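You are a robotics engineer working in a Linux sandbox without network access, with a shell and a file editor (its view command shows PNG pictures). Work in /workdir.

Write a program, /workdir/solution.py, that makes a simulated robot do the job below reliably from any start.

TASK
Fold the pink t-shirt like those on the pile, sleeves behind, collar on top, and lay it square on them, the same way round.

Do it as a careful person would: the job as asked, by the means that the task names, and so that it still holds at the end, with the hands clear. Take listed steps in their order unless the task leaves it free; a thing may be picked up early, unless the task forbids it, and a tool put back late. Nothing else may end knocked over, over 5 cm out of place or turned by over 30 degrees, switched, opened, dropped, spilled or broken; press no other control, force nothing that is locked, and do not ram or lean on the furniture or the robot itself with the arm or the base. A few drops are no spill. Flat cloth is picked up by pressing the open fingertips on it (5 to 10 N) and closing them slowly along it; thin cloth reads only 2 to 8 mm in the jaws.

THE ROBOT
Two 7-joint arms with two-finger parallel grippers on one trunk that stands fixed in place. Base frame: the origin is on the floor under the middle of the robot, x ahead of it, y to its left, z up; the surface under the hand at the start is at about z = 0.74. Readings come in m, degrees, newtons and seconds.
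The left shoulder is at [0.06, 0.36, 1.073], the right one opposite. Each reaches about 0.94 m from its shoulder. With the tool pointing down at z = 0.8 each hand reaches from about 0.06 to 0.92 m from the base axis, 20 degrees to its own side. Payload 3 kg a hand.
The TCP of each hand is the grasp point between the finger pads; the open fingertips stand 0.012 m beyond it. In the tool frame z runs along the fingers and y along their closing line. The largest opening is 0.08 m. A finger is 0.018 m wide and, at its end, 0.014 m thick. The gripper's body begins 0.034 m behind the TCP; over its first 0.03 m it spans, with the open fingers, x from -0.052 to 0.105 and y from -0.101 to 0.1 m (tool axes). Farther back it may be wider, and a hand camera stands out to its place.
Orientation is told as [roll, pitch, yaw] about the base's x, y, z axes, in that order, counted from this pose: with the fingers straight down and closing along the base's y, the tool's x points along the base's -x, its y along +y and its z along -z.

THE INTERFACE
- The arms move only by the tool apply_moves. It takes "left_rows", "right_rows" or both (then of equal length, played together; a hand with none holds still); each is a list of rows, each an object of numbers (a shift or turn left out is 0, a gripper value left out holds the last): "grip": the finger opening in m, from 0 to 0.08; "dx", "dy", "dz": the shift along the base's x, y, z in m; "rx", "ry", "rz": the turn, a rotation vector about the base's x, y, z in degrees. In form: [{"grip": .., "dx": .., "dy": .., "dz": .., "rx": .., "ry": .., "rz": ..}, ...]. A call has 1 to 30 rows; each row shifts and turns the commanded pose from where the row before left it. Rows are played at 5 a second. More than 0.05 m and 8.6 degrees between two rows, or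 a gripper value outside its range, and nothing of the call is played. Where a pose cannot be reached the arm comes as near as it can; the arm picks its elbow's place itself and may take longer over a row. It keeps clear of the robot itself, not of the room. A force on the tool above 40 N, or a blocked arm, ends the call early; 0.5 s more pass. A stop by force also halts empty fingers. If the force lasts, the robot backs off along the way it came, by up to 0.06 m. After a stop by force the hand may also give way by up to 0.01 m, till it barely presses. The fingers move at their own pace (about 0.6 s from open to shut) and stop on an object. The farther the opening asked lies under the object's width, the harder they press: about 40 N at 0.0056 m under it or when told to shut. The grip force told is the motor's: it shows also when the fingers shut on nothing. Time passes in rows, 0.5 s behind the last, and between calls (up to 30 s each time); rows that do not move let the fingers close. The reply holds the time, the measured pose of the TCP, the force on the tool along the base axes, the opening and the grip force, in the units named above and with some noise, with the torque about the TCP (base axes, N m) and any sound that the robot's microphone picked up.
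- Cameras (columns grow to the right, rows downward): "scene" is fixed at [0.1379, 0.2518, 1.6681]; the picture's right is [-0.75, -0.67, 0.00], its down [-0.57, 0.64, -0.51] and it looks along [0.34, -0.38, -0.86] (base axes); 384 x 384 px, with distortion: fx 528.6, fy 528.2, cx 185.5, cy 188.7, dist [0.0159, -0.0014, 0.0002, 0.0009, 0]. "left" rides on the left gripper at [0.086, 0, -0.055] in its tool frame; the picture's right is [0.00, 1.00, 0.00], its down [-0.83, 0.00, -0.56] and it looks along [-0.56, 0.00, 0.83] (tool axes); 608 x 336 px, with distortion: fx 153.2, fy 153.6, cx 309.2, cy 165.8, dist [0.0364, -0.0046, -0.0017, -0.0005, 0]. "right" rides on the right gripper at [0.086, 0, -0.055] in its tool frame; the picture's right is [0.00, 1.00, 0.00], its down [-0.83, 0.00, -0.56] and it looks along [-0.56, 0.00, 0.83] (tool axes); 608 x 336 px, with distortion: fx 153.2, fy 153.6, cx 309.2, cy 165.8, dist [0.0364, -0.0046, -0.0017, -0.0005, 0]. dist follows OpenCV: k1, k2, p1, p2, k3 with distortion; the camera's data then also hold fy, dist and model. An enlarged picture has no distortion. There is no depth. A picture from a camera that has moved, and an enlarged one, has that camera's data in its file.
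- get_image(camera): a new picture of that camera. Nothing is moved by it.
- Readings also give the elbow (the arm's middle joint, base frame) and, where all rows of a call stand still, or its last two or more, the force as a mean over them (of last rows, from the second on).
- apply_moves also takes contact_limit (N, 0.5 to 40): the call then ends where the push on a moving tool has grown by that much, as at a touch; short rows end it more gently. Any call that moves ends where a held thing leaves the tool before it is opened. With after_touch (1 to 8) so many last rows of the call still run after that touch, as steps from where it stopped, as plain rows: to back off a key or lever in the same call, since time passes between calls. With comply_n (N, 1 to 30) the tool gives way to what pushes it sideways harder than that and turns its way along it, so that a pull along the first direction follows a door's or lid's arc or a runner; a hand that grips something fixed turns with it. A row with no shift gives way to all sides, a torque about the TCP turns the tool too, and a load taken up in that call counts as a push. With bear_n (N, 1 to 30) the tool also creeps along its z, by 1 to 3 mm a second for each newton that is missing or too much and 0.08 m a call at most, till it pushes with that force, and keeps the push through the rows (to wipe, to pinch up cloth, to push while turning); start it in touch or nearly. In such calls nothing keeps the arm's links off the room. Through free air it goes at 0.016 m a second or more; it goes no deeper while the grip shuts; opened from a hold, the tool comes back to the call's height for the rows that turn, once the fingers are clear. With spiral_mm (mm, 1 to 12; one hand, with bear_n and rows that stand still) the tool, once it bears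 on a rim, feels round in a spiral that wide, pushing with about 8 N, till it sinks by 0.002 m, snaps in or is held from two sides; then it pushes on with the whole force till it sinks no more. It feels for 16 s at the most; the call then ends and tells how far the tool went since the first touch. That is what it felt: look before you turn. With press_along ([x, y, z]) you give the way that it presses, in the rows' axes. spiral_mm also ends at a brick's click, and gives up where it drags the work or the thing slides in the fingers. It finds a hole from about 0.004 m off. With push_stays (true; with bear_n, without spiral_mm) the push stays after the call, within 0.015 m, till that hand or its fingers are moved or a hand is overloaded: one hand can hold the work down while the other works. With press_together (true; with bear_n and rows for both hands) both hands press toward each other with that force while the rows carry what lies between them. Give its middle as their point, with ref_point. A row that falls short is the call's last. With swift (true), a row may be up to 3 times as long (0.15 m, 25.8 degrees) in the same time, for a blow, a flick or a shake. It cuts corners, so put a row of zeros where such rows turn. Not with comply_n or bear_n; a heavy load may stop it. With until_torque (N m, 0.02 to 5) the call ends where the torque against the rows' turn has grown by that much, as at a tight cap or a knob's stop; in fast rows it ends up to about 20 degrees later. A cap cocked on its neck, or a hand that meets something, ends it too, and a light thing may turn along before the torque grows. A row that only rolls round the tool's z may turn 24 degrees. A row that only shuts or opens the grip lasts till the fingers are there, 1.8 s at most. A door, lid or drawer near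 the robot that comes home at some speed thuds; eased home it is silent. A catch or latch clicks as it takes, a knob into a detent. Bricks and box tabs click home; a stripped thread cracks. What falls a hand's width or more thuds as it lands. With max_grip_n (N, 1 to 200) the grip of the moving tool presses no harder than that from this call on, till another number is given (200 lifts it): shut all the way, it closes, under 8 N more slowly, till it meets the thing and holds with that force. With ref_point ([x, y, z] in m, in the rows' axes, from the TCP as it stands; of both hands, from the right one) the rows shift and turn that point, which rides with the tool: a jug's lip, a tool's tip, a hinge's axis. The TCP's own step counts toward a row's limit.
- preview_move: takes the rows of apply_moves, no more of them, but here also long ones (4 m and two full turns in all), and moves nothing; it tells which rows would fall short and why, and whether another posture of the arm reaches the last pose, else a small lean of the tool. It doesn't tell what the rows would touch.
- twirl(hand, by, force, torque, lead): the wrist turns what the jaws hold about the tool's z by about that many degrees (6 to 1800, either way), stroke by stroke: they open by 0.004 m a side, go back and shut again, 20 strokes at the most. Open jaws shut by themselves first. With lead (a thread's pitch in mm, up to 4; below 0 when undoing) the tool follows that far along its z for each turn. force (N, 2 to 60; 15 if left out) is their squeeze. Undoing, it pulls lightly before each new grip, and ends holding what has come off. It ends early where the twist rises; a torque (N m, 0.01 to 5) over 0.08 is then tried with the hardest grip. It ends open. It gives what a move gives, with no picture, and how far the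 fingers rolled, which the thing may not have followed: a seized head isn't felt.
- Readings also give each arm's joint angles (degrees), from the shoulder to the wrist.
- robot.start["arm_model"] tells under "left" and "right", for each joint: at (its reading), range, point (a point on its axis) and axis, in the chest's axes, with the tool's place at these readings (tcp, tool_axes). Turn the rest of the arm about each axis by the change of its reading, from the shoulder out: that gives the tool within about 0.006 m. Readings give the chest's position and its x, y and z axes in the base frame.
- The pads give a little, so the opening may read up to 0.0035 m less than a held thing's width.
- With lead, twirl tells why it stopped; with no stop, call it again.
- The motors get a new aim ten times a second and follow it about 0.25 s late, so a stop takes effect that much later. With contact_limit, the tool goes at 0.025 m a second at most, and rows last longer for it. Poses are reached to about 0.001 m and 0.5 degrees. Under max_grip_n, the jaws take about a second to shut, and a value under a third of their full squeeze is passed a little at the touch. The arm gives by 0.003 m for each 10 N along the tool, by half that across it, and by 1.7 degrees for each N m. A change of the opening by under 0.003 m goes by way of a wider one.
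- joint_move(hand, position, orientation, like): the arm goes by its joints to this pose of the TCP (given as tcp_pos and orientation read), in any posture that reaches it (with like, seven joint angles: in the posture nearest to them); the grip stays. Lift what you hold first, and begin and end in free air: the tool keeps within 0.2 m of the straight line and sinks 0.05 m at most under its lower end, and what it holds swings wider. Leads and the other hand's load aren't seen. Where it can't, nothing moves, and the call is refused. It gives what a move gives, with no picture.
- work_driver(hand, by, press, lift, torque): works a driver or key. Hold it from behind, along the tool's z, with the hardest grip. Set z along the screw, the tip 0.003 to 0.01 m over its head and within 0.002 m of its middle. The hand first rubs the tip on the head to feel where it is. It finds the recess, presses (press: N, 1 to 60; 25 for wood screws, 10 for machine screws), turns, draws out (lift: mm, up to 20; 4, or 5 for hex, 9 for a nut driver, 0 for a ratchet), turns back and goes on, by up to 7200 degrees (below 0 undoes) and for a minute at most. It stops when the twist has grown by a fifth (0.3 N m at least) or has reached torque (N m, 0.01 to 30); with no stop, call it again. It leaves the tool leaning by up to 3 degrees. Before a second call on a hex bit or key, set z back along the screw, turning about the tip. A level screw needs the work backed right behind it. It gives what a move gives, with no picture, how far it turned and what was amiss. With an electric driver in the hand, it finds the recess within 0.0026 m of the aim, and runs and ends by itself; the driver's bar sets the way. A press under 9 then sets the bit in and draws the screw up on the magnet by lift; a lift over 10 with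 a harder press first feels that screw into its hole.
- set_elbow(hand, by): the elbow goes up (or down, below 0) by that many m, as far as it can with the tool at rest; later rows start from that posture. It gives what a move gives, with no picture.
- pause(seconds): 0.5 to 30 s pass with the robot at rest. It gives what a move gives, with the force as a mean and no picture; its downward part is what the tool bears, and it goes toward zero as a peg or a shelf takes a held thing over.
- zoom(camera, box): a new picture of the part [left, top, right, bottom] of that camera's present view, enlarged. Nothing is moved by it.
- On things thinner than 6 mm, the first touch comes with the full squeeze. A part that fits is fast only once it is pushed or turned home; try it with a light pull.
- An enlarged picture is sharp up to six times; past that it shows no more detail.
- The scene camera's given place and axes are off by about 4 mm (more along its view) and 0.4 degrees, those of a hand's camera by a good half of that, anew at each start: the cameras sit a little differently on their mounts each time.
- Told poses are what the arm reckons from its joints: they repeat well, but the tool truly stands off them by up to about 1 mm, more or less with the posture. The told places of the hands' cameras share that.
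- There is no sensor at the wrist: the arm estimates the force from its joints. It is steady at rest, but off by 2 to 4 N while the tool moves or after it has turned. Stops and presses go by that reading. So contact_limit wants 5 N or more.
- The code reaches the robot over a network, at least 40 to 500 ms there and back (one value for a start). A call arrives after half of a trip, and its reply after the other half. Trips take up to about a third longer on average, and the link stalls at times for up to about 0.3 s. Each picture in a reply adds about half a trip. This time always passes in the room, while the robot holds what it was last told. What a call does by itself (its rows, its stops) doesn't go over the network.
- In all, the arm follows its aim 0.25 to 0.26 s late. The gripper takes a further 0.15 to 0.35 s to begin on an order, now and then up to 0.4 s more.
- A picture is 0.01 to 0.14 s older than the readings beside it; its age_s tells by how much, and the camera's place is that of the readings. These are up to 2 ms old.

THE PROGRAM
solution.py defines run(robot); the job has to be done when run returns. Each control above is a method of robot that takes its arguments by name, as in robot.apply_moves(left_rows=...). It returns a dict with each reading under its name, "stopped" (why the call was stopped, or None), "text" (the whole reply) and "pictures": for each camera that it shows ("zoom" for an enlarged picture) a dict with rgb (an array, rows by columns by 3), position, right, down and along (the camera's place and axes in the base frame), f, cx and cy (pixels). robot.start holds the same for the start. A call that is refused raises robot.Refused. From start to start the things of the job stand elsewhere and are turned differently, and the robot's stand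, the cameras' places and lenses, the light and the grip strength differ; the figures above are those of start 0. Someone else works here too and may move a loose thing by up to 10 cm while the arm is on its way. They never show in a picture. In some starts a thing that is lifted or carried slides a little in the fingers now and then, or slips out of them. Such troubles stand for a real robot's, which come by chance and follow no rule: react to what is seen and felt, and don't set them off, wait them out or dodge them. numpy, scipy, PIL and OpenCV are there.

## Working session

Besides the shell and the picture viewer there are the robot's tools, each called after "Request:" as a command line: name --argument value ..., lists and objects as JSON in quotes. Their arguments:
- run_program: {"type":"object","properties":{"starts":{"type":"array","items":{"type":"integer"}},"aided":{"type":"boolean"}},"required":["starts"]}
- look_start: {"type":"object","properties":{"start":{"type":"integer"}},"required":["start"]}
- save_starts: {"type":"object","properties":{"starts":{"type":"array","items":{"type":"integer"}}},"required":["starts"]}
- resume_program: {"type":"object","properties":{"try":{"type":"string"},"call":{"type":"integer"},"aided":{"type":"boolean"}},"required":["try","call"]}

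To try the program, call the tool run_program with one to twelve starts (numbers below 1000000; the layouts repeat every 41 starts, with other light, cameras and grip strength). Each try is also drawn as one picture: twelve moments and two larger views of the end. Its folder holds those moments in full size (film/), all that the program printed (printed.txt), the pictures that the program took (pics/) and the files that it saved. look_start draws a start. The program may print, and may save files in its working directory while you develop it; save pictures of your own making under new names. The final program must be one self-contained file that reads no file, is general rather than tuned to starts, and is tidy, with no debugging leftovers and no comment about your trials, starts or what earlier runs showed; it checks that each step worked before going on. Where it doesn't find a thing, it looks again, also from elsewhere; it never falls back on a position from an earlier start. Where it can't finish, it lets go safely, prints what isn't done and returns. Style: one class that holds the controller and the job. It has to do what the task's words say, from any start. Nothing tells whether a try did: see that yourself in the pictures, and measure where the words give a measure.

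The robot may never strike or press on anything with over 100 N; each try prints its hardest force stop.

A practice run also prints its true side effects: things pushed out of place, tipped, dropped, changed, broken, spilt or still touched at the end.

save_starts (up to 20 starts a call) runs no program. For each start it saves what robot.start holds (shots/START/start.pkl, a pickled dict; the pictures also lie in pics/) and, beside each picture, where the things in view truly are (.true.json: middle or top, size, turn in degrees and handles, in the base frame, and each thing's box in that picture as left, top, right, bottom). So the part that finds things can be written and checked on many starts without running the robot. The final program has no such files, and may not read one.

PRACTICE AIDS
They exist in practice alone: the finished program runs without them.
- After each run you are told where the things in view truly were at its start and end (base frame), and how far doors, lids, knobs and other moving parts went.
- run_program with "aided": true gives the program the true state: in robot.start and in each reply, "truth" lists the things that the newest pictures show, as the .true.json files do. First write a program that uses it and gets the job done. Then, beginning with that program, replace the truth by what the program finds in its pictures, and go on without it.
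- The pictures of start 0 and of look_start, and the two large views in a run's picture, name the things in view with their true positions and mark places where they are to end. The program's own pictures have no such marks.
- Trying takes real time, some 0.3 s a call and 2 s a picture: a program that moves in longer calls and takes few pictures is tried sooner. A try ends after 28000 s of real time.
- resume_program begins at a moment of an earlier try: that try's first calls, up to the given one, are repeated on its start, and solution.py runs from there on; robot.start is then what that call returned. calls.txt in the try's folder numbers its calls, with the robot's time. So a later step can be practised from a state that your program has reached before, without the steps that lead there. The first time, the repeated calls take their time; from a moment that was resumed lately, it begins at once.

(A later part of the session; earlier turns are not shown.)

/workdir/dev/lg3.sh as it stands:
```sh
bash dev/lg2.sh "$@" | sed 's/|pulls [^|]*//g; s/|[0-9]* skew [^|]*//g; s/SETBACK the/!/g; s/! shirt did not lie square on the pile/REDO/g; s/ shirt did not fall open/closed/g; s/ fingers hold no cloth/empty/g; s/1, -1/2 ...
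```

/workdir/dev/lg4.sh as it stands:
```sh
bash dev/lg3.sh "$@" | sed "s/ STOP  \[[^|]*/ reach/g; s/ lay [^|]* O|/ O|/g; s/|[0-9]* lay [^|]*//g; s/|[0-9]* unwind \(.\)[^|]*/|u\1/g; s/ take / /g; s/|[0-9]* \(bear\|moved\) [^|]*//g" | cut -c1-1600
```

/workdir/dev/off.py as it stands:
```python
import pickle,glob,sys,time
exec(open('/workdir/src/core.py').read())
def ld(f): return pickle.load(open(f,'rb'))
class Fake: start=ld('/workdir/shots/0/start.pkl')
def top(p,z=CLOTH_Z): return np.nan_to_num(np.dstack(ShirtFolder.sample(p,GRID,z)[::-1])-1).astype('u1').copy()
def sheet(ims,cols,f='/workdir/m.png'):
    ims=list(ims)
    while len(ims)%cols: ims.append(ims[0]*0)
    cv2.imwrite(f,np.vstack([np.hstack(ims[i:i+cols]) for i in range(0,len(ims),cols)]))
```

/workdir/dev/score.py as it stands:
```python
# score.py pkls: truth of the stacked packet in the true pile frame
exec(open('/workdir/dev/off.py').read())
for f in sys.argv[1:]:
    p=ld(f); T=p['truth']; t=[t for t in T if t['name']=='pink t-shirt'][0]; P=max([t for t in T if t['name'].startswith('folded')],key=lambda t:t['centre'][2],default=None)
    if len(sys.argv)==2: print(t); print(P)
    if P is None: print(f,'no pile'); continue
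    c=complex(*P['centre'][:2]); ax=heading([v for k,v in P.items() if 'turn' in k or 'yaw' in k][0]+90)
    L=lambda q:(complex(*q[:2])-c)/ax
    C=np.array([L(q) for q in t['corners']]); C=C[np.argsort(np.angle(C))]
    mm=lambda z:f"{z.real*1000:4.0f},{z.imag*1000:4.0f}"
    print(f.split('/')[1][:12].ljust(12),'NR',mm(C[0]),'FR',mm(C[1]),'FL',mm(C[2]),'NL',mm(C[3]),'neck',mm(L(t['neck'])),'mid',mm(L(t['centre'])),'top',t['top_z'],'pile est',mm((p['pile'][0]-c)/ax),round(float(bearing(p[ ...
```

Request:
run_program --starts '[411,414,415,416,417,419,420,421,423,425,432,438]' --aided true

```text
start 411: the program ran to its end; ended at 202 s after 83 calls; force stops 0; side effects: none; picture: runs/050_start411/film.png
truly, at the start (base frame, m): pink t-shirt middle [0.474, 0.058, 0.765], its own corners (two of the hem, then the upper outer ends) [[0.396, 0.021, 0.742], [0.486, 0.027, 0.754], [0.412, 0.139, 0.741], [0.49, -0.015, 0.741]], the middle of its top edge [0.498, 0.165, 0.743], 19% lying open; folded pink t-shirt middle [0.459, -0.338, 0.792], turned -80.0 degrees; folded pink t-shirt middle [0.465, -0.338, 0.771], turned -79.0 degrees; folded pink t-shirt middle [0.47, -0.331, 0.75], turned -82.0 degrees
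truly, at the end (base frame, m): pink t-shirt middle [0.45, -0.335, 0.814], its own corners (two of the hem, then the upper outer ends) [[0.555, -0.274, 0.808], [0.555, -0.374, 0.812], [0.492, -0.29, 0.823], [0.435, -0.291, 0.815]], the middle of its top edge [0.57, -0.298, 0.808], 29% lying open; folded pink t-shirt middle [0.459, -0.338, 0.792], turned -80.0 degrees; folded pink t-shirt middle [0.465, -0.338, 0.771], turned -79.0 degrees; folded pink t-shirt middle [0.47, -0.331, 0.75], turned -82.0 degrees

start 414: the program ran to its end; ended at 257 s after 113 calls; force stops 0; side effects: none; picture: runs/050_start414/film.png
truly, at the start (base frame, m): pink t-shirt middle [0.683, 0.035, 0.765], its own corners (two of the hem, then the upper outer ends) [[0.598, 0.022, 0.742], [0.686, 0.002, 0.754], [0.648, 0.13, 0.741], [0.678, -0.04, 0.741]], the middle of its top edge [0.737, 0.13, 0.743], 19% lying open; folded pink t-shirt middle [0.621, -0.266, 0.792], turned -68.0 degrees; folded pink t-shirt middle [0.627, -0.271, 0.771], turned -67.0 degrees; folded pink t-shirt middle [0.631, -0.262, 0.75], turned -70.0 degrees
truly, at the end (base frame, m): pink t-shirt middle [0.609, -0.277, 0.814], its own corners (two of the hem, then the upper outer ends) [[0.685, -0.152, 0.806], [0.699, -0.296, 0.812], [0.655, -0.225, 0.812], [0.637, -0.244, 0.807]], the middle of its top edge [0.732, -0.244, 0.804], 30% lying open; folded pink t-shirt middle [0.621, -0.266, 0.792], turned -68.0 degrees; folded pink t-shirt middle [0.627, -0.271, 0.771], turned -67.0 degrees; folded pink t-shirt middle [0.631, -0.262, 0.75], turned -70.0 degrees

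start 415: the program ran to its end; ended at 209 s after 83 calls; force stops 0; side effects: none; picture: runs/050_start415/film.png
truly, at the start (base frame, m): pink t-shirt middle [0.565, 0.033, 0.765], its own corners (two of the hem, then the upper outer ends) [[0.482, 0.011, 0.742], [0.571, 0.001, 0.754], [0.518, 0.124, 0.741], [0.568, -0.042, 0.741]], the middle of its top edge [0.607, 0.134, 0.743], 19% lying open; folded pink t-shirt middle [0.561, -0.294, 0.792], turned -70.0 degrees; folded pink t-shirt middle [0.568, -0.299, 0.771], turned -69.0 degrees; folded pink t-shirt middle [0.571, -0.289, 0.75], turned -71.0 degrees
truly, at the end (base frame, m): pink t-shirt middle [0.557, -0.301, 0.815], its own corners (two of the hem, then the upper outer ends) [[0.647, -0.255, 0.818], [0.642, -0.296, 0.817], [0.592, -0.273, 0.814], [0.545, -0.249, 0.811]], the middle of its top edge [0.669, -0.256, 0.804], 28% lying open; folded pink t-shirt middle [0.561, -0.294, 0.792], turned -70.0 degrees; folded pink t-shirt middle [0.568, -0.299, 0.771], turned -69.0 degrees; folded pink t-shirt middle [0.571, -0.289, 0.75], turned -71.0 degrees

start 416: the program ran to its end; ended at 574 s after 238 calls; force stops 0; side effects: none; picture: runs/050_start416/film.png
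truly, at the start (base frame, m): pink t-shirt middle [0.636, -0.014, 0.765], its own corners (two of the hem, then the upper outer ends) [[0.55, -0.018, 0.742], [0.635, -0.047, 0.754], [0.61, 0.084, 0.741], [0.623, -0.088, 0.741]], the middle of its top edge [0.699, 0.075, 0.743], 19% lying open; folded pink t-shirt middle [0.704, -0.287, 0.792], turned -62.0 degrees; folded pink t-shirt middle [0.709, -0.292, 0.771], turned -61.0 degrees; folded pink t-shirt middle [0.712, -0.284, 0.75], turned -64.0 degrees
truly, at the end (base frame, m): pink t-shirt middle [0.758, 0.238, 0.747], its own corners (two of the hem, then the upper outer ends) [[0.467, 0.179, 0.749], [0.686, 0.032, 0.742], [0.934, 0.212, 0.741], [0.668, 0.478, 0.752]], the middle of its top edge [0.892, 0.361, 0.744], 78% lying open; folded pink t-shirt middle [0.704, -0.287, 0.792], turned -62.0 degrees; folded pink t-shirt middle [0.712, -0.284, 0.75], turned -64.0 degrees; folded pink t-shirt middle [0.709, -0.292, 0.771], turned -61.0 degrees

start 417: the program ran to its end; ended at 212 s after 82 calls; force stops 0; side effects: none; picture: runs/050_start417/film.png
truly, at the start (base frame, m): pink t-shirt middle [0.408, 0.096, 0.765], its own corners (two of the hem, then the upper outer ends) [[0.324, 0.077, 0.742], [0.413, 0.064, 0.754], [0.364, 0.188, 0.741], [0.408, 0.021, 0.741]], the middle of its top edge [0.453, 0.196, 0.743], 19% lying open; folded pink t-shirt middle [0.41, -0.244, 0.792], turned -104.0 degrees; folded pink t-shirt middle [0.41, -0.259, 0.771], turned -103.0 degrees; folded pink t-shirt middle [0.417, -0.252, 0.75], turned -105.0 degrees
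truly, at the end (base frame, m): pink t-shirt middle [0.412, -0.255, 0.813], its own corners (two of the hem, then the upper outer ends) [[0.552, -0.243, 0.803], [0.474, -0.328, 0.81], [0.454, -0.236, 0.821], [0.441, -0.182, 0.811]], the middle of its top edge [0.524, -0.293, 0.807], 28% lying open; folded pink t-shirt middle [0.408, -0.244, 0.792], turned -104.0 degrees; folded pink t-shirt middle [0.408, -0.258, 0.771], turned -103.0 degrees; folded pink t-shirt middle [0.415, -0.252, 0.75], turned -106.0 degrees

start 419: the program ran to its end; ended at 250 s after 97 calls; force stops 0; side effects: none; picture: runs/050_start419/film.png
truly, at the start (base frame, m): pink t-shirt middle [0.559, 0.173, 0.765], its own corners (two of the hem, then the upper outer ends) [[0.475, 0.159, 0.742], [0.563, 0.141, 0.754], [0.521, 0.268, 0.741], [0.556, 0.099, 0.741]], the middle of its top edge [0.611, 0.27, 0.743], 19% lying open; folded pink t-shirt middle [0.558, -0.197, 0.792], turned -77.0 degrees; folded pink t-shirt middle [0.564, -0.197, 0.771], turned -76.0 degrees; folded pink t-shirt middle [0.569, -0.19, 0.75], turned -79.0 degrees
truly, at the end (base frame, m): pink t-shirt middle [0.552, -0.205, 0.815], its own corners (two of the hem, then the upper outer ends) [[0.631, -0.169, 0.817], [0.638, -0.221, 0.812], [0.563, -0.16, 0.83], [0.583, -0.146, 0.811]], the middle of its top edge [0.677, -0.182, 0.802], 28% lying open; folded pink t-shirt middle [0.558, -0.197, 0.792], turned -77.0 degrees; folded pink t-shirt middle [0.564, -0.197, 0.771], turned -76.0 degrees; folded pink t-shirt middle [0.569, -0.19, 0.75], turned -79.0 degrees

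start 420: the program ran to its end; ended at 237 s after 89 calls; force stops 0; side effects: none; picture: runs/050_start420/film.png
truly, at the start (base frame, m): pink t-shirt middle [0.517, -0.093, 0.765], its own corners (two of the hem, then the upper outer ends) [[0.433, -0.077, 0.742], [0.509, -0.125, 0.754], [0.515, 0.009, 0.741], [0.488, -0.162, 0.741]], the middle of its top edge [0.599, -0.02, 0.743], 19% lying open; folded pink t-shirt middle [0.496, -0.379, 0.792], turned -96.0 degrees; folded pink t-shirt middle [0.497, -0.39, 0.771], turned -95.0 degrees; folded pink t-shirt middle [0.504, -0.386, 0.75], turned -98.0 degrees
truly, at the end (base frame, m): pink t-shirt middle [0.484, -0.376, 0.814], its own corners (two of the hem, then the upper outer ends) [[0.613, -0.375, 0.818], [0.565, -0.436, 0.81], [0.524, -0.347, 0.824], [0.496, -0.315, 0.811]], the middle of its top edge [0.603, -0.379, 0.817], 29% lying open; folded pink t-shirt middle [0.496, -0.379, 0.792], turned -96.0 degrees; folded pink t-shirt middle [0.497, -0.39, 0.771], turned -95.0 degrees; folded pink t-shirt middle [0.504, -0.386, 0.75], turned -98.0 degrees

start 421: the program ran to its end; ended at 209 s after 89 calls; force stops 0; side effects: none; picture: runs/050_start421/film.png
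truly, at the start (base frame, m): pink t-shirt middle [0.506, -0.038, 0.765], its own corners (two of the hem, then the upper outer ends) [[0.421, -0.03, 0.742], [0.501, -0.07, 0.754], [0.494, 0.064, 0.741], [0.484, -0.109, 0.741]], the middle of its top edge [0.581, 0.043, 0.743], 19% lying open; folded pink t-shirt middle [0.494, -0.271, 0.792], turned -74.0 degrees; folded pink t-shirt middle [0.5, -0.272, 0.771], turned -73.0 degrees; folded pink t-shirt middle [0.504, -0.264, 0.75], turned -76.0 degrees
truly, at the end (base frame, m): pink t-shirt middle [0.487, -0.273, 0.815], its own corners (two of the hem, then the upper outer ends) [[0.59, -0.188, 0.809], [0.589, -0.291, 0.811], [0.522, -0.231, 0.827], [0.468, -0.242, 0.81]], the middle of its top edge [0.603, -0.236, 0.806], 29% lying open; folded pink t-shirt middle [0.494, -0.271, 0.792], turned -74.0 degrees; folded pink t-shirt middle [0.5, -0.272, 0.771], turned -73.0 degrees; folded pink t-shirt middle [0.504, -0.264, 0.75], turned -76.0 degrees

start 423: the program ran to its end; ended at 542 s after 231 calls; force stops 0; side effects: none; picture: runs/050_start423/film.png
truly, at the start (base frame, m): pink t-shirt middle [0.515, 0.047, 0.765], its own corners (two of the hem, then the upper outer ends) [[0.434, 0.019, 0.742], [0.524, 0.016, 0.754], [0.462, 0.135, 0.741], [0.524, -0.027, 0.741]], the middle of its top edge [0.55, 0.151, 0.743], 19% lying open; folded pink t-shirt middle [0.486, -0.29, 0.792], turned -105.0 degrees; folded pink t-shirt middle [0.487, -0.304, 0.771], turned -104.0 degrees; folded pink t-shirt middle [0.494, -0.297, 0.75], turned -107.0 degrees
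truly, at the end (base frame, m): pink t-shirt middle [0.482, -0.29, 0.815], its own corners (two of the hem, then the upper outer ends) [[0.585, -0.311, 0.812], [0.576, -0.346, 0.814], [0.495, -0.379, 0.816], [0.525, -0.218, 0.817]], the middle of its top edge [0.6, -0.321, 0.805], 27% lying open; folded pink t-shirt middle [0.486, -0.29, 0.792], turned -105.0 degrees; folded pink t-shirt middle [0.487, -0.304, 0.771], turned -104.0 degrees; folded pink t-shirt middle [0.494, -0.297, 0.75], turned -107.0 degrees

start 425: the program ran to its end; ended at 210 s after 81 calls; force stops 0; side effects: none; picture: runs/050_start425/film.png
truly, at the start (base frame, m): pink t-shirt middle [0.551, 0.096, 0.765], its own corners (two of the hem, then the upper outer ends) [[0.465, 0.099, 0.742], [0.547, 0.063, 0.754], [0.532, 0.196, 0.741], [0.532, 0.023, 0.741]], the middle of its top edge [0.62, 0.181, 0.743], 19% lying open; folded pink t-shirt middle [0.589, -0.202, 0.792], turned -96.0 degrees; folded pink t-shirt middle [0.591, -0.213, 0.771], turned -95.0 degrees; folded pink t-shirt middle [0.597, -0.21, 0.75], turned -97.0 degrees
truly, at the end (base frame, m): pink t-shirt middle [0.585, -0.206, 0.815], its own corners (two of the hem, then the upper outer ends) [[0.707, -0.144, 0.808], [0.652, -0.259, 0.812], [0.63, -0.176, 0.822], [0.61, -0.128, 0.812]], the middle of its top edge [0.712, -0.231, 0.799], 30% lying open; folded pink t-shirt middle [0.589, -0.202, 0.792], turned -96.0 degrees; folded pink t-shirt middle [0.591, -0.213, 0.771], turned -95.0 degrees; folded pink t-shirt middle [0.597, -0.21, 0.75], turned -97.0 degrees

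start 432: the program ran to its end; ended at 232 s after 108 calls; force stops 0; side effects: none; picture: runs/050_start432/film.png
truly, at the start (base frame, m): pink t-shirt middle [0.617, 0.022, 0.765], its own corners (two of the hem, then the upper outer ends) [[0.532, 0.009, 0.742], [0.62, -0.011, 0.754], [0.581, 0.117, 0.741], [0.612, -0.053, 0.741]], the middle of its top edge [0.671, 0.118, 0.743], 19% lying open; folded pink t-shirt middle [0.728, -0.348, 0.792], turned -79.0 degrees; folded pink t-shirt middle [0.735, -0.348, 0.771], turned -78.0 degrees; folded pink t-shirt middle [0.739, -0.341, 0.75], turned -81.0 degrees
truly, at the end (base frame, m): pink t-shirt middle [0.723, -0.348, 0.814], its own corners (two of the hem, then the upper outer ends) [[0.797, -0.246, 0.806], [0.811, -0.362, 0.81], [0.81, -0.306, 0.81], [0.709, -0.31, 0.807]], the middle of its top edge [0.846, -0.329, 0.801], 30% lying open; folded pink t-shirt middle [0.725, -0.344, 0.792], turned -80.0 degrees; folded pink t-shirt middle [0.732, -0.344, 0.771], turned -78.0 degrees; folded pink t-shirt middle [0.736, -0.337, 0.75], turned -81.0 degrees

start 438: the program ran to its end; ended at 230 s after 106 calls; force stops 0; side effects: none; picture: runs/050_start438/film.png
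truly, at the start (base frame, m): pink t-shirt middle [0.616, 0.011, 0.765], its own corners (two of the hem, then the upper outer ends) [[0.533, 0.034, 0.742], [0.605, -0.02, 0.754], [0.622, 0.113, 0.741], [0.581, -0.055, 0.741]], the middle of its top edge [0.704, 0.077, 0.743], 19% lying open; folded pink t-shirt middle [0.753, -0.408, 0.792], turned -110.0 degrees; folded pink t-shirt middle [0.752, -0.418, 0.771], turned -109.0 degrees; folded pink t-shirt middle [0.76, -0.412, 0.75], turned -112.0 degrees
truly, at the end (base frame, m): pink t-shirt middle [0.742, -0.4, 0.815], its own corners (two of the hem, then the upper outer ends) [[0.86, -0.388, 0.804], [0.798, -0.486, 0.811], [0.803, -0.399, 0.816], [0.765, -0.419, 0.807]], the middle of its top edge [0.866, -0.432, 0.804], 29% lying open; folded pink t-shirt middle [0.754, -0.408, 0.792], turned -111.0 degrees; folded pink t-shirt middle [0.754, -0.417, 0.771], turned -110.0 degrees; folded pink t-shirt middle [0.761, -0.411, 0.75], turned -112.0 degrees
```

```bash
cd /workdir; bash dev/lg4.sh 050; python dev/score.py runs/050*/*check_stack*pkl
```

```text
== 411: 47 side|m .944 2 .006 52|m .944 -1, .006 51|box 50 .477+.197j .929|sl|ul|box 162 .479+.199j .93|box -20 .251+.206j .885 .015+0j|ul|ur|202 stack .015 -.005+.016j 3.105 [ .     .003  .008 -.   ]|
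== 414: sl|65 side|m .944 2 .004 75|m .926 -1, .01 75|sl|m .952 -1, .01 82|box 82 .483+.199j .949|sl|box 156 .49+.202j .939|sl|box 171 .49+.202j .944|box -2 .258+.21j .86 .013-.025j|217 slide1 0j -15.0 .025 .01 goal 0j -15.0 .025|box -14 .26+.211j .863 .016-.025j|256 stack .009 -.001-.007j -2.059 [-.002  .009  .004  .005]|
== 415: 50 m .841 -1, .041 -94.5|50 side|m .933 2 .006 61|m .923 -1, .005 61|box 62 .486+.203j .942|sl|ul|box 166 .489+.203j .943|box -13 .251+.211j .903 .008+.003j|ur|209 stack .01 -.002+.004j .721 [ .004 -.004 -.007  .01 ]|
== 416: 52 side|m .93 2 .008 75|m .928 -1, .007 72|sl|m .955 -1, .008 79|box 82 .483+.211j .893|sl|box 170 .486+.21j .902|175 !empty|box 171 .486+.21j .912|sl|box 170 .486+.209j .916|box -13 .262+.221j .851 .022-.008j|ur|260 stack .023 .009+.001j 4.185 [.008 .004 .01  .019]|268 REDO|280 reach|ul|321 O|sl|350 side|m .873 2 .008 73 True|sl|m .83 2 .007 67 True|394 side|ul|m .861 2 .01 75|sl|m .801 2 1.01 54|sl|m .808 2 1.01 51|459 side|m .913 2 .01 69|m .875 -1, .005 64|sl|m .857 -1, .005 73|531 side|m .859 2 .012 81 True|sl|
== 417: 54 side|m .937 2 .007 52|m .94 -1, .007 51|box 52 .479+.211j .912|sl|ul|box 164 .482+.211j .916|box -13 .246+.214j .894 .012-.005j|ur|212 stack .014 .006-.007j -5.578 [ .014 -.002 -.005  .01 ]|
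== 419: 54 side|m .945 2 .006 72|m .959 -1, .008 72|sl|m .978 -1, .007 70|box 71 .483+.199j .949|sl|box 168 .491+.198j .953|box -12 .251+.206j .88 .009-.001j|209 slide1 -.025+.02j .0 .025 .01 goal .02j .0 .025|box -10 .253+.206j .887 .009-.004j|249 stack .009 -.004-.011j 2.434 [-.003  .004 -.008  .009]|
== 420: 50 side|m .941 2 .006 57|m .948 -1, .006 55|sl|m .981 -1, .006 55|box 57 .491+.202j .933|sl|box 177 .493+.205j .929|box -2 .247+.21j .91 .002-.001j|236 stack .012 -.014+.006j 3.58 [-.003  .006  .002  .012]|
== 421: 46 side|m .939 2 .008 69|m .939 -1, .005 69|sl|m .967 -1, .005 69|box 69 .488+.198j .935|sl|box -178 .491+.2j .924|ul|box 3 .245+.203j .944 .012-.005j|208 stack .006 -.004+.003j 3.175 [-.002  .003 -.002  .001]|
== 423: 42 side|m .945 2 .005 57|m .965 -1, .006 57|box 56 .479+.197j .954|sl|box 168 .481+.199j .955|box -13 .249+.207j .893 .018+.001j|sl|box -13 .249+.204j .914 .016+.002j|207 stack .025 .002+.018j 6.977 [ .006 -.006  .01   .009]|217 REDO|ul|248 !closed|291 O|302 corners|m .851 2 .018 75|sl|m .84 2 .02 55|351 hem|m .891 2 .008 |sl|m .931 2 .004 36|m .923 -1, .006 36|sl|m .941 -1, .004 60|box 56 .481+.194j .958|sl|box 161 .485+.195j .961|box -17 .247+.194j .942 .004-.003j|542 stack .004 -.008+.002j -2.026 [ .002 -.001 -.007 -.002]|
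== 425: 48 side|m .945 2 .007 75|m .936 -1, .009 73|box 74 .485+.206j .918|sl|box 171 .492+.207j .915|box -5 .251+.208j .904 .009-.007j|210 stack .008 .004-.004j -3.912 [.003 .002 .004 .001]|
== 432: 44 corners|m .91 2 .005 70|m .916 -1, .006 69|sl|m .934 -1, .008 82|box 85 .495+.201j .925|sl|box 167 .502+.199j .922|box -18 .255+.206j .916 .021-.01j|188 pile slid -.053+.04j|box -19 .256+.207j .906 .021-.009j|219 stack .01 -.002-.004j 4.414 [-.005  .01   .002  .008]|229 pile slid .056-.043j|232 stack .011 -.002-.004j 2.8 [-.012  .011  .008  .004]|
== 438: 46 side|m .936 2 .007 73|m .938 -1, .007 72|sl|m .961 -1, .007 88|box 88 .486+.192j .94|sl|box 162 .489+.192j .946|box -21 .258+.195j .905 .018+.003j|183 pile slid -.161+.135j|box -21 .258+.196j .903 .018+.003j|215 stack .013 -.007+.008j 2.844 [-.001  .013  .011  .003]|228 pile slid .166-.139j|230 stack .014 -.007+.008j 1.037 [-.003  .014  .012  .006]|
050_start411 NR -114,-102 FR  114, -83 FL   98, 117 NL -117, 104 neck  116,  20 mid   -8,   5 top 0.835 pile est    0,  -1 1.0
050_start414 NR -129, -93 FR  110,-110 FL   96, 113 NL -119, 102 neck  111, -21 mid  -15,  -6 top 0.834 pile est   -0,  -5 1.0
050_start415 NR -108,-115 FR  105,-119 FL  105,  97 NL -115,  95 neck  114,  -1 mid   -6,  -5 top 0.841 pile est    1,  -3 1.0
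050_start416 NR -108,-107 FR  117,-125 FL  101, 121 NL -118, 100 neck  124,  13 mid   -1,  -5 top 0.838 pile est    1,   1 0.0
050_start417 NR -119,-100 FR  109,-118 FL  134,  86 NL  -86, 101 neck  124, -19 mid    7, -10 top 0.835 pile est    4,  -4 -1.0
050_start419 NR -116,-106 FR  120, -97 FL  102, 105 NL -111,  96 neck  119, -12 mid   -8,  -6 top 0.839 pile est    3,   1 0.0
050_start420 NR -122, -96 FR   79,-122 FL  126,  77 NL -110, 110 neck  106,  11 mid  -12,   2 top 0.834 pile est   -0,   0 -1.0
050_start421 NR -118, -98 FR  112, -89 FL  107, 104 NL -117, 102 neck  114,   4 mid   -7,   0 top 0.839 pile est    0,   1 -1.0
050_start423 NR -109, -99 FR  117,-108 FL  100, 119 NL -115, 101 neck  119,  31 mid    0,   0 top 0.833 pile est    1,  -4 1.0
050_start423 NR -120, -90 FR  104,-108 FL  111,  94 NL -116,  94 neck  118,  -0 mid   -4,  -1 top 0.836 pile est    1,  -4 0.0
050_start425 NR -120,-104 FR  121,-105 FL  106, 115 NL -108,  96 neck  125, -16 mid   -4,  -4 top 0.836 pile est    3,  -2 0.0
050_start432 NR -118, -95 FR  113,-117 FL  105, 100 NL -125,  86 neck  116,  -1 mid   -7,   0 top 0.835 pile est    4,   3 1.0
050_start432 NR -113, -98 FR  117,-120 FL  102, 103 NL -107,  92 neck  122,  -6 mid   -3,  -4 top 0.836 pile est   11,  -4 1.0
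050_start438 NR -119, -95 FR  111, -96 FL   91, 116 NL -122,  89 neck  111,  18 mid  -16,   3 top 0.841 pile est   -1,   1 1.0
050_start438 NR -117, -94 FR  114, -96 FL   88, 123 NL -118,  91 neck  113,  18 mid  -14,   3 top 0.836 pile est    5,   0 1.0
```

```bash
cd /workdir && wc -l src/core.py && sed -n 1,420p src/core.py
```

```text
1143 src/core.py
"""Spread a crumpled t-shirt, fold it and lay it on the pile of folded ones.

Places and directions in the table's plane are complex numbers, x + iy, in the base frame.
"""
import re
from collections import namedtuple
from contextlib import suppress
from itertools import product

import cv2
import numpy as np
from scipy import ndimage, optimize
from scipy.spatial.transform import Rotation

LEFT, RIGHT = HANDS = ("left", "right")
SIDE = {LEFT: 1, RIGHT: -1}
SHOULDER = {LEFT: 0.06 + 0.36j, RIGHT: 0.06 - 0.36j}
SHOULDER_Z = 1.073
ARM_LENGTH = 0.705                  # from the shoulder to the wrist, nearly stretched
# The right wrist seen from above, from the tool's axis: away from the shoulder + i to the left.
WRIST = np.array([0, -0.044, -0.088, -0.088 + 0.06j])
DOWN = [0, 0, -1]

TABLE_Z = 0.74
TABLE_SIZE = 0.70 + 1.24j
TOUCH_Z = TABLE_Z + 0.0125          # TCP height with the fingertips on the bare table
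CLOTH_Z = TABLE_Z + 0.004
PACKET_Z = TABLE_Z + 0.013
PILE_Z = TABLE_Z + 0.06
STACK_Z = PILE_Z + 0.022
PILE_HALF = 0.122 + 0.1075j         # half length and half width of a folded shirt
PILE_FLOWER = -0.009 + 0.006j       # its printed flower, seen from its middle
# The folded strip is narrower than the pile, as its ends spread on the way there; the hem has to stay hidden.
TOP_WIDTH, HEM_WIDTH = 0.188, 0.183
PACKET_FLOWER = 0.008               # how far the flower of the newly folded shirt lies ahead of its middle
# Half of the shirt's top edge, from the collar's middle outward: up the shirt + i across it.
NECKLINE = np.array([0, 0.002 + 0.025j, 0.012 + 0.055j, 0.066j, -0.02 + 0.11j])
SLEEVE_TIP, HEM_CORNER = -0.116 + 0.26j, -0.455 + 0.166j
HALF_SHIRT = np.r_[NECKLINE, -0.045 + 0.165j, SLEEVE_TIP, -0.206 + 0.208j, -0.193 + 0.163j, HEM_CORNER]
# Where to press on the shirt to slide it, from its collar.
PRESSES = np.r_[np.add.outer([-0.08, -0.17, -0.29, -0.39], [-0.055j, 0, 0.055j]).ravel(),
                np.add.outer([-0.1, -0.37], [-0.115j, 0.115j]).ravel()]
# The last stations of laying a hanging shirt down: distance from the end, height, share of the slant, lean.
LAY_DOWN = [(0.1, 0.065, 0.4, 15), (0.04, 0.015, 0.1, 25), (0, 0, 0, 25)]
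LAY_LOOSELY = [(0.1, 0.08, 0, 0)]

TIME_LIMIT = 1500

CELL = 0.002
GRID = np.arange(0.1, 1.2, CELL)[:, None] + 1j * np.arange(-0.8, 0.8, CELL)
CLEAR_VIEW = (114, 0, 504, 214)     # the part of a hand camera's picture above the fingers
WHOLE_VIEW = (0, 0, 608, 336)

# tilt points the way the fingers lean, and its length is the angle in radians.
Aim = namedtuple("Aim", "at z yaw tilt grip", defaults=(0j, None))
# Both hands, span apart; angle is the direction from the right hand to the left one.
# The left hand is higher by slant.
Bar = namedtuple("Bar", "at z angle span slant tilt", defaults=(0.0, 0j))
Frame = namedtuple("Frame", "at axis")
Sight = namedtuple("Sight", "points outline flower")
# One side of the shirt lying free: its hem corner, its sleeve's tip, and the ways up it and out from it.
Flank = namedtuple("Flank", "hem sleeve up out")
# How well a flat shirt fits, which of its sides are still out (1 is left), and its collar's rough Frame.
Match = namedtuple("Match", "overlap sides collar")


class Setback(Exception):
    """A step did not work out."""


def heading(angle):
    return np.exp(1j * np.radians(angle))


def bearing(vector, around=0.0, period=360.0):
    """The direction in degrees, counted so that it lies nearest to `around`."""
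    return (np.angle(vector, deg=True) - around + period / 2) % period - period / 2 + around


def unit(vector):
    return vector / np.maximum(abs(vector), 1e-9)


def least(*values):
    return np.min(np.broadcast_arrays(*values), axis=0)


class ShirtFolder:
    def __init__(self, robot):
        self.robot = robot
        self.state = robot.start
        self.table = None           # near right corner
        self.pile = None            # Frame; the axis points to the collar
        self.pile_home = None       # where the pile stood, if it had to be drawn nearer
        self.up = None              # the way from the hem to the collar, once folding has begun
        self.halved = False         # whether the strip has been folded in two
        self.lays = []              # by which edges the shirt was laid down since it was last opened out
        self.slides = 0             # how often in a row it was slid
        self.setbacks = 0           # how many steps in a row went wrong
        self.twist = 0.0            # yaw of the hands against the line between them

    # ------------------------------------------------------------------ moving

    @staticmethod
    def rotation(yaw, tilt):
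        return Rotation.from_rotvec([tilt.imag, -tilt.real, 0]) * Rotation.from_euler("z", yaw, degrees=True)

    @staticmethod
    def spare_reach(hand, at, z, tilt):
        """How much farther the arm could stretch in this pose."""
        flat, up = np.sin(abs(tilt)) * unit(tilt), -np.cos(abs(tilt))
        out, rise = at - 0.207 * flat - SHOULDER[hand], z - 0.207 * up - SHOULDER_Z
        along = (out * np.conj(flat)).real + rise * up
        across = np.sqrt(np.maximum(abs(out) ** 2 + rise ** 2 - along ** 2, 0))
        return ARM_LENGTH - np.hypot(along, across - 0.088)

    @staticmethod
    def wrist_bend(distance, z, lean):
        """The wrist's angle in degrees (0 is straight) for a TCP this far out; -90 if the elbow would jam."""
        wrist = distance + 1j * (z - SHOULDER_Z) + (0.207j - 0.088) * np.exp(1j * lean)
        forearm = np.arccos(np.minimum((abs(wrist) ** 2 + 0.0476) / (0.7856 * abs(wrist)), 1))
        return np.where(abs(wrist) > 0.23, np.degrees(np.angle(wrist) - forearm - lean) + 78, -90)

    def within_reach(self, hand, aim):
        """The aim with its lean changed just enough to get there with the wrist still bent."""
        out = aim.at - SHOULDER[hand]
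        changes = np.radians(np.arange(-90, 90, 0.5))
        tilts = aim.tilt + unit(out) * changes
        bend = self.wrist_bend(abs(out), aim.z, (tilts / unit(out)).real)
        fault = np.maximum(-bend, 0) + 1000 * np.maximum(-self.spare_reach(hand, aim.at, aim.z, tilts), 0)
        return aim._replace(tilt=tilts[np.argmin(fault + abs(changes))])

    def leaning(self, hand, at, z, yaw, tilt):
        """An Aim with as much of this tilt as the arm takes with its elbow upright and its wrist at ease."""
        out = at - SHOULDER[hand]
        leans = (tilt / unit(out)).real - np.radians(np.arange(60))
        at_ease = self.wrist_bend(abs(out), z, leans) > 10
        return Aim(at, z, yaw, leans[np.argmax(at_ease)] * unit(out))

    def pose(self, hand):
        x, y, z = self.state[hand + "_tcp_pos"]
        turn = Rotation.from_euler("xyz", self.state[hand + "_orientation"], degrees=True)
        fingers = turn.apply([0, 0, -1])
        tilt = unit(complex(*fingers[:2])) * np.arccos(min(-fingers[2], 1))
        ahead = (self.rotation(0, tilt).inv() * turn).apply([1, 0, 0])
        return Aim(complex(x, y), z, bearing(complex(*ahead[:2]), -80 * SIDE[hand]), tilt)

    def steps(self, hand, start, goal, count):
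        """Shifts and turns that lead from one aim to the next in so many rows."""
        aims = [start] + [
            self.within_reach(hand, Aim(*(a + (b - a) * k / count for a, b in zip(start[:4], goal[:4]))))
            for k in range(1, count + 1)]
        turns = [self.rotation(aim.yaw, aim.tilt) for aim in aims]
        return np.hstack([np.diff([[aim.at.real, aim.at.imag, aim.z] for aim in aims], axis=0),
                          [(b * a.inv()).as_rotvec(degrees=True) for a, b in zip(turns, turns[1:])]])

    @staticmethod
    def wrist_gap(left, right):
        """The room between the two wrists when they stand over these places."""
        return least(*(abs(left + one * unit(left - SHOULDER[LEFT]) - right - other * unit(right - SHOULDER[RIGHT]))
                       for one in WRIST.conj() for other in WRIST)) - 0.128

    def apart(self, way, gap):
        """The aims within reach, and splayed just enough to keep this gap between the wrists."""
        if len(way) == 1:
            return {hand: self.within_reach(hand, aim) for hand, aim in way.items()}
        inward, choices = unit(way[RIGHT].at - way[LEFT].at), []
        for splay in np.radians(np.arange(0, 15)):
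            aims = {hand: self.within_reach(hand, way[hand]._replace(tilt=way[hand].tilt + side * splay * inward))
                    for hand, side in SIDE.items()}
            wrists = [aim.at - 0.207 * np.sin(abs(aim.tilt)) * unit(aim.tilt) for aim in aims.values()]
            choices.append((self.wrist_gap(*wrists), aims))
            if choices[-1][0] > gap:
                break
        return max(choices, key=lambda choice: choice[0])[1]

    def rows(self, start, goal, speed):
        """The rows from the start's aims to the goal's, each a dict from hand to row."""
        count = 1
        while True:
            steps = {hand: self.steps(hand, start[hand], goal[hand], count) for hand in goal}
            sizes = np.linalg.norm(np.vstack(list(steps.values())).reshape(-1, 2, 3), axis=2)
            excess = (sizes / [speed / 5, 8.5]).max()
            if excess <= 1:
                break
            if count > 200:
                raise Setback("a pose is out of reach")
            count = int(np.ceil(count * excess))
        grips = {hand: {} if aim.grip is None else {"grip": aim.grip} for hand, aim in goal.items()}
        return [{hand: dict(zip(("dx", "dy", "dz", "rx", "ry", "rz"), steps[hand][k].tolist()), **grips[hand])
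                 for hand in goal} for k in range(count)]

    def play(self, rows, **options):
        """Run the rows. Returns the index of the one that fell short, if any did."""
        for first in range(0, len(rows), 30):
            self.state = self.robot.apply_moves(
                **{hand + "_rows": [row[hand] for row in rows[first:first + 30]] for hand in rows[0]}, **options)
            stopped = self.state["stopped"]
            if stopped and "contact_limit" in options and "force" in stopped:
                break
            if stopped and "other arm" not in stopped:
                raise Setback(stopped)
            short = re.search(r"(?:stopped in|out of reach)\D*(\d+)", stopped or self.state["text"])
            if short:
                return first + int(short[1]) - 1
        return None

    def move(self, *ways, speed=0.245, **options):
        """Go through the ways, each a dict from hand to Aim. Where an arm falls short, go on with less lean."""
        hands, lean = [hand for hand in HANDS if any(hand in way for way in ways)], 1.0
        while ways:
            last, rows, ends = {hand: self.pose(hand) for hand in hands}, [], []
            for way in ways:
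                goal = self.apart(last | {hand: aim._replace(tilt=lean * aim.tilt) for hand, aim in way.items()},
                                  0.04 - 0.024 * lean)
                rows += self.rows(last, goal, speed)
                ends.append(len(rows))
                last = goal
            short = self.play(rows, **options)
            if short is None:
                return
            ways = ways[np.searchsorted(ends, short, "right"):]
            if all(abs(aim.at - self.pose(hand).at) + abs(aim.z - self.pose(hand).z) < 0.008
                   for hand, aim in ways[0].items()):
                ways = ways[1:]
            elif lean > 0:
                lean -= 0.5
            else:
                raise Setback("a pose was out of reach")

    def nudge(self, hands, *rows, **options):
        self.play([dict.fromkeys(hands, row) for row in rows], **options)

    def unwind(self, twist=45):
        """Bring an arm whose shoulder, elbow or wrist has wandered off back to its upright posture."""
        for hand in HANDS:
            aim = self.pose(hand)
            out = unit(aim.at - SHOULDER[hand])
            elbow = (complex(*self.state[hand + "_elbow"][:2]) - SHOULDER[hand]) / out
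            joints = self.state[hand + "_joint angles"]
            if abs(elbow.imag) > 0.08 or abs(joints[2]) > twist or abs(joints[4]) > 70:
                swing = -SIDE[hand] * bearing(out)
                self.note("unwind", hand, joints)
                self.state = self.robot.joint_move(
                    hand=hand, position=self.state[hand + "_tcp_pos"], orientation=self.state[hand + "_orientation"],
                    like=[swing, 10, 0, 90, 0, 90, SIDE[hand] * aim.yaw + swing])

    def bar(self):
        left, right = self.pose(LEFT), self.pose(RIGHT)
        return Bar((left.at + right.at) / 2, (left.z + right.z) / 2, bearing(left.at - right.at, 90),
                   abs(left.at - right.at), left.z - right.z)

    def on_bar(self, bar):
        return {hand: self.leaning(hand, bar.at + side * bar.span / 2 * heading(bar.angle),
                                   bar.z + side * bar.slant / 2, bar.angle - 90 - 90 * side + self.twist, bar.tilt)
                for hand, side in SIDE.items()}

    def carry(self, *bars, **options):
        """Move both hands as one through the bars."""
        ways, last = [], self.bar()
        for bar in bars:
            count = int(abs(bar.angle - last.angle) / 25) + 1
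            ways += [self.on_bar(Bar(*(a + (b - a) * k / count for a, b in zip(last, bar))))
                     for k in range(1, count + 1)]
            last = bar
        self.move(*ways, **options)

    # ------------------------------------------------------------------ seeing

    @staticmethod
    def sample(picture, places, z):
        """Red, green and blue at these places of a level plane; NaN outside the picture."""
        rays = np.stack([places.real, places.imag, np.full(places.shape, z)], -1) - picture["position"]
        depth = np.maximum(rays @ picture["along"], 0.01)
        column, row = ((rays @ picture[axis] / depth * picture["f"] + picture[middle]).astype("f4")
                       for axis, middle in (("right", "cx"), ("down", "cy")))
        colours = cv2.remap(picture["rgb"].astype("f4") + 1, column, row, cv2.INTER_LINEAR,
                            borderValue=(np.nan,) * 3)
        return np.moveaxis(colours, -1, 0)

    @staticmethod
    def cells(places):
        """The places as (column, row) of GRID."""
        offset = (np.asarray(places) - GRID[0, 0]) / CELL
        return np.stack([offset.imag, offset.real], -1).round().astype("i4")

    @staticmethod
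    def flowers(red, green, blue):
        """Where the yellow hearts of printed flowers are."""
        yellow = (blue < 0.66 * green) & (green > 0.7 * red) & (red > 0.95 * green)
        labels, count = ndimage.label(ndimage.binary_opening(yellow))
        sizes = np.bincount(labels.ravel()) * CELL ** 2
        return [GRID[labels == k].mean() for k in range(1, count + 1) if 1e-4 < sizes[k] < 1.2e-3]

    def photograph(self, hand, box=CLEAR_VIEW):
        return self.robot.zoom(camera=hand, box=list(box))["pictures"]["zoom"]

    def find_table(self, pictures):
        """The near right corner of the table-sized rectangle that holds the most blue."""
        votes = np.zeros(GRID.shape)
        for picture in pictures:
            red, green, blue = self.sample(picture, GRID, TABLE_Z)
            tint = (green + blue) / (2 * red)
            usual = np.nanpercentile(tint[abs(GRID - 0.62) < 0.28], 75)
            votes += (tint > 0.93 * usual).astype(float) - ((tint < 0.91 * usual) & (tint > 0.62 * usual))
        size = self.cells(GRID[0, 0] + TABLE_SIZE)
        score = cv2.matchTemplate(votes.astype("f4"), np.ones(size[::-1], "f4"), cv2.TM_CCORR)
        return GRID[np.unravel_index(np.argmax(score), score.shape)]

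    def match_folded(self, picture, flower):
        """How well a folded shirt fits round this flower, and its Frame."""
        steps = np.arange(-0.14, 0.141, 0.004)
        local = (steps[:, None] + 1j * steps).ravel()
        pattern = ((abs(local.real) > 0.114) | (abs(local.imag) > 0.1)) * 0.5
        from_flower = local - PILE_FLOWER
        pattern[(abs(from_flower.real + 0.066) < 0.007) & (abs(from_flower.imag) < 0.05)] = 1.5
        used = abs(from_flower) > 0.045
        axes = heading(np.arange(0, 360.0))
        red, green, _ = self.sample(picture, flower + axes[:, None] * from_flower[used], PILE_Z)
        paleness = np.nan_to_num(np.clip(green / red, 0.55, 0.8), nan=0.68)
        pattern = pattern[used] - pattern[used].mean()
        score = paleness @ pattern / (paleness.std(axis=1) * pattern.std() * pattern.size + 1e-9)
        axis = axes[np.argmax(score)]
        return score.max(), Frame(flower - PILE_FLOWER * axis, axis)

    def find_pile(self, picture):
        """The Frame of the pile's top shirt."""
        flowers = self.flowers(*self.sample(picture, GRID, PILE_Z))
        matches = [self.match_folded(picture, flower) for flower in flowers
                   if self.pile is None or abs(flower - self.pile.at) < 0.14]
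        score, frame = max(matches, key=lambda match: match[0], default=(0, None))
        return frame if score > 0.55 else None

    def find_stacked(self, picture):
        """The Frame of the shirt laid on the pile, from its flower and the lettering below that."""
        sight = self.find_shirt(picture, STACK_Z)
        if sight is None or sight.flower is None:
            return None
        ring = sight.points[abs(abs(sight.points - sight.flower) - 0.066) < 0.014]
        red, green, _ = self.sample(picture, ring[None], STACK_Z)[:, 0]
        letters = np.clip(np.nan_to_num(green / red - np.nanmedian(green / red)) - 0.1, 0, 0.1)
        axis = unit((letters * (sight.flower - ring)).sum())
        return Frame(sight.flower - PACKET_FLOWER * axis, axis)

    def find_shirt(self, picture, z=CLOTH_Z):
        """The Sight of the largest pink thing at this height; below its top, the pile is left out."""
        red, green, blue = self.sample(picture, GRID, z)
        pink = ((red > 1.3 * green + 4) & (blue > 0.9 * green) & (red > blue)).astype("u1")
        if z < PILE_Z:
            corners = self.pile.at + self.pile.axis * self.rectangle(PILE_HALF + 0.01 + 0.01j)
            eye, eye_z = complex(*picture["position"][:2]), picture["position"][2]
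            shadow = np.r_[corners, eye + (corners - eye) * (eye_z - z) / (eye_z - PILE_Z)]
            cv2.fillConvexPoly(pink, cv2.convexHull(self.cells(shadow)), 0)
        pink = cv2.morphologyEx(pink, cv2.MORPH_CLOSE, np.ones((3, 3)))
        pink = cv2.morphologyEx(pink, cv2.MORPH_OPEN, np.ones((3, 3)))
        contours = cv2.findContours(pink, cv2.RETR_EXTERNAL, cv2.CHAIN_APPROX_NONE)[0]
        contour = max(contours, key=cv2.contourArea, default=None)
        if contour is None or cv2.contourArea(contour) * CELL ** 2 < 0.012:
            return None
        mask = cv2.fillPoly(np.zeros_like(pink), [contour], 1) > 0
        flowers = [at for at in self.flowers(red, green, blue) if mask[tuple(self.cells(at)[::-1])]]
        ring = ndimage.uniform_filter1d(GRID[contour[:, 0, 1], contour[:, 0, 0]], 3, mode="wrap")
        if (np.conj(ring) * np.roll(ring, -1)).imag.sum() < 0:
            ring = ring[::-1]
        run = np.cumsum(abs(ring - np.roll(ring, 1)))
        outline = np.interp(np.arange(run[0], run[-1], CELL), run, ring)
        return Sight(GRID[mask], outline, flowers[0] if flowers else None)

    @staticmethod
    def fit_line(points):
        """The Frame of the line through the points, from first to last, and how far they stray from it."""
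        middle = points.mean()
        axis = heading(bearing(((points - middle) ** 2).sum(), 2 * bearing(points[-1] - points[0])) / 2)
        return Frame(middle, axis), ((points - middle) / axis).imag.std()

    def find_flanks(self, sight, straight):
        """Every square corner from which an edge, straight for so many cells, leads to a sleeve; the best first."""
        found = []
        for sense in (1, -1):
            ring = sight.outline[::sense]
            bend = sense * bearing((np.roll(ring, -18) - ring) / (ring - np.roll(ring, 18)))
            for index in np.flatnonzero((bend > 50) & (bend == ndimage.maximum_filter1d(bend, 31, mode="wrap"))):
                path = np.resize(np.roll(ring, -index), max(len(ring), 300))
                side, side_stray = self.fit_line(path[10:straight])
                hem, hem_stray = self.fit_line(path[::-1][10:180 - straight])
                out = -1j * sense * side.axis
                along, across = ((path[:300] - path[0]) / side.axis).real, ((path[:300] - side.at) / out).real
                tip = 130 + np.argmax((across + 0.3 * along)[130:])
                misfit = np.array([side_stray / 0.007, hem_stray / 0.007,
                                   (sense * bearing(hem.axis / side.axis) - 88) / 32,
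                                   (across[tip] - 0.095) / 0.07, (along[tip] - 0.34) / 0.07,
                                   (np.roll(bend, -index)[tip % len(ring)] - 90) / 50,
                                   across[straight:tip].min() / 0.03, across[straight] / 0.025])
                if abs(misfit).max() < 1:
                    found.append(((misfit ** 2).sum(), Flank(path[0], path[tip], side.axis, out)))
        return [flank for _, flank in sorted(found, key=lambda entry: entry[0])]

    def match_shirt(self, sight):
        """The best Match among the flat shirt and those with one side folded in."""
        whole, axes = np.r_[HALF_SHIRT, HALF_SHIRT[::-1].conj()], heading(np.arange(0, 360, 1.5))
        half = np.interp(whole.real, [HEM_CORNER.real, 0], [HEM_WIDTH, TOP_WIDTH]) / 2 + 0.004
        middle, anchor, matches = sight.points.mean(), GRID.mean() + 0.2, []
        # A shirt that hung by its hem lies longer, and the tips of its sleeves may be tucked under.
        for sides, (stretch, widest) in product([(1, -1), (1,), (-1,)], [(1, SLEEVE_TIP.imag), (1.04, 0.205)]):
            limit = np.where(np.isin(np.sign(whole.imag), sides), widest, half)
            shape = stretch * whole.real + 1j * np.clip(whole.imag / stretch, -limit, limit)
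            mask = cv2.fillPoly(np.zeros(GRID.shape, "u1"), [self.cells(anchor + shape)], 1)
            centre = GRID[mask > 0].mean()
            cells = self.cells(centre + (sight.points[::11] - middle) / axes[:, None]).astype("f4")
            shared = cv2.remap(mask, cells, None, cv2.INTER_NEAREST).mean(axis=1) * len(sight.points)
            axis = axes[np.argmax(shared)]
            matches.append(Match(shared.max() / (len(sight.points) + mask.sum() - shared.max()), sides,
                                 Frame(middle + (anchor - centre) * axis, axis)))
        return max(matches, key=lambda match: match.overlap)

    @staticmethod
    def flank_of(sight, up, side):
        """The Flank on this side of a flat shirt."""
        out = 1j * side * up
        along, across = (sight.outline / up).real, (sight.outline / out).real
```

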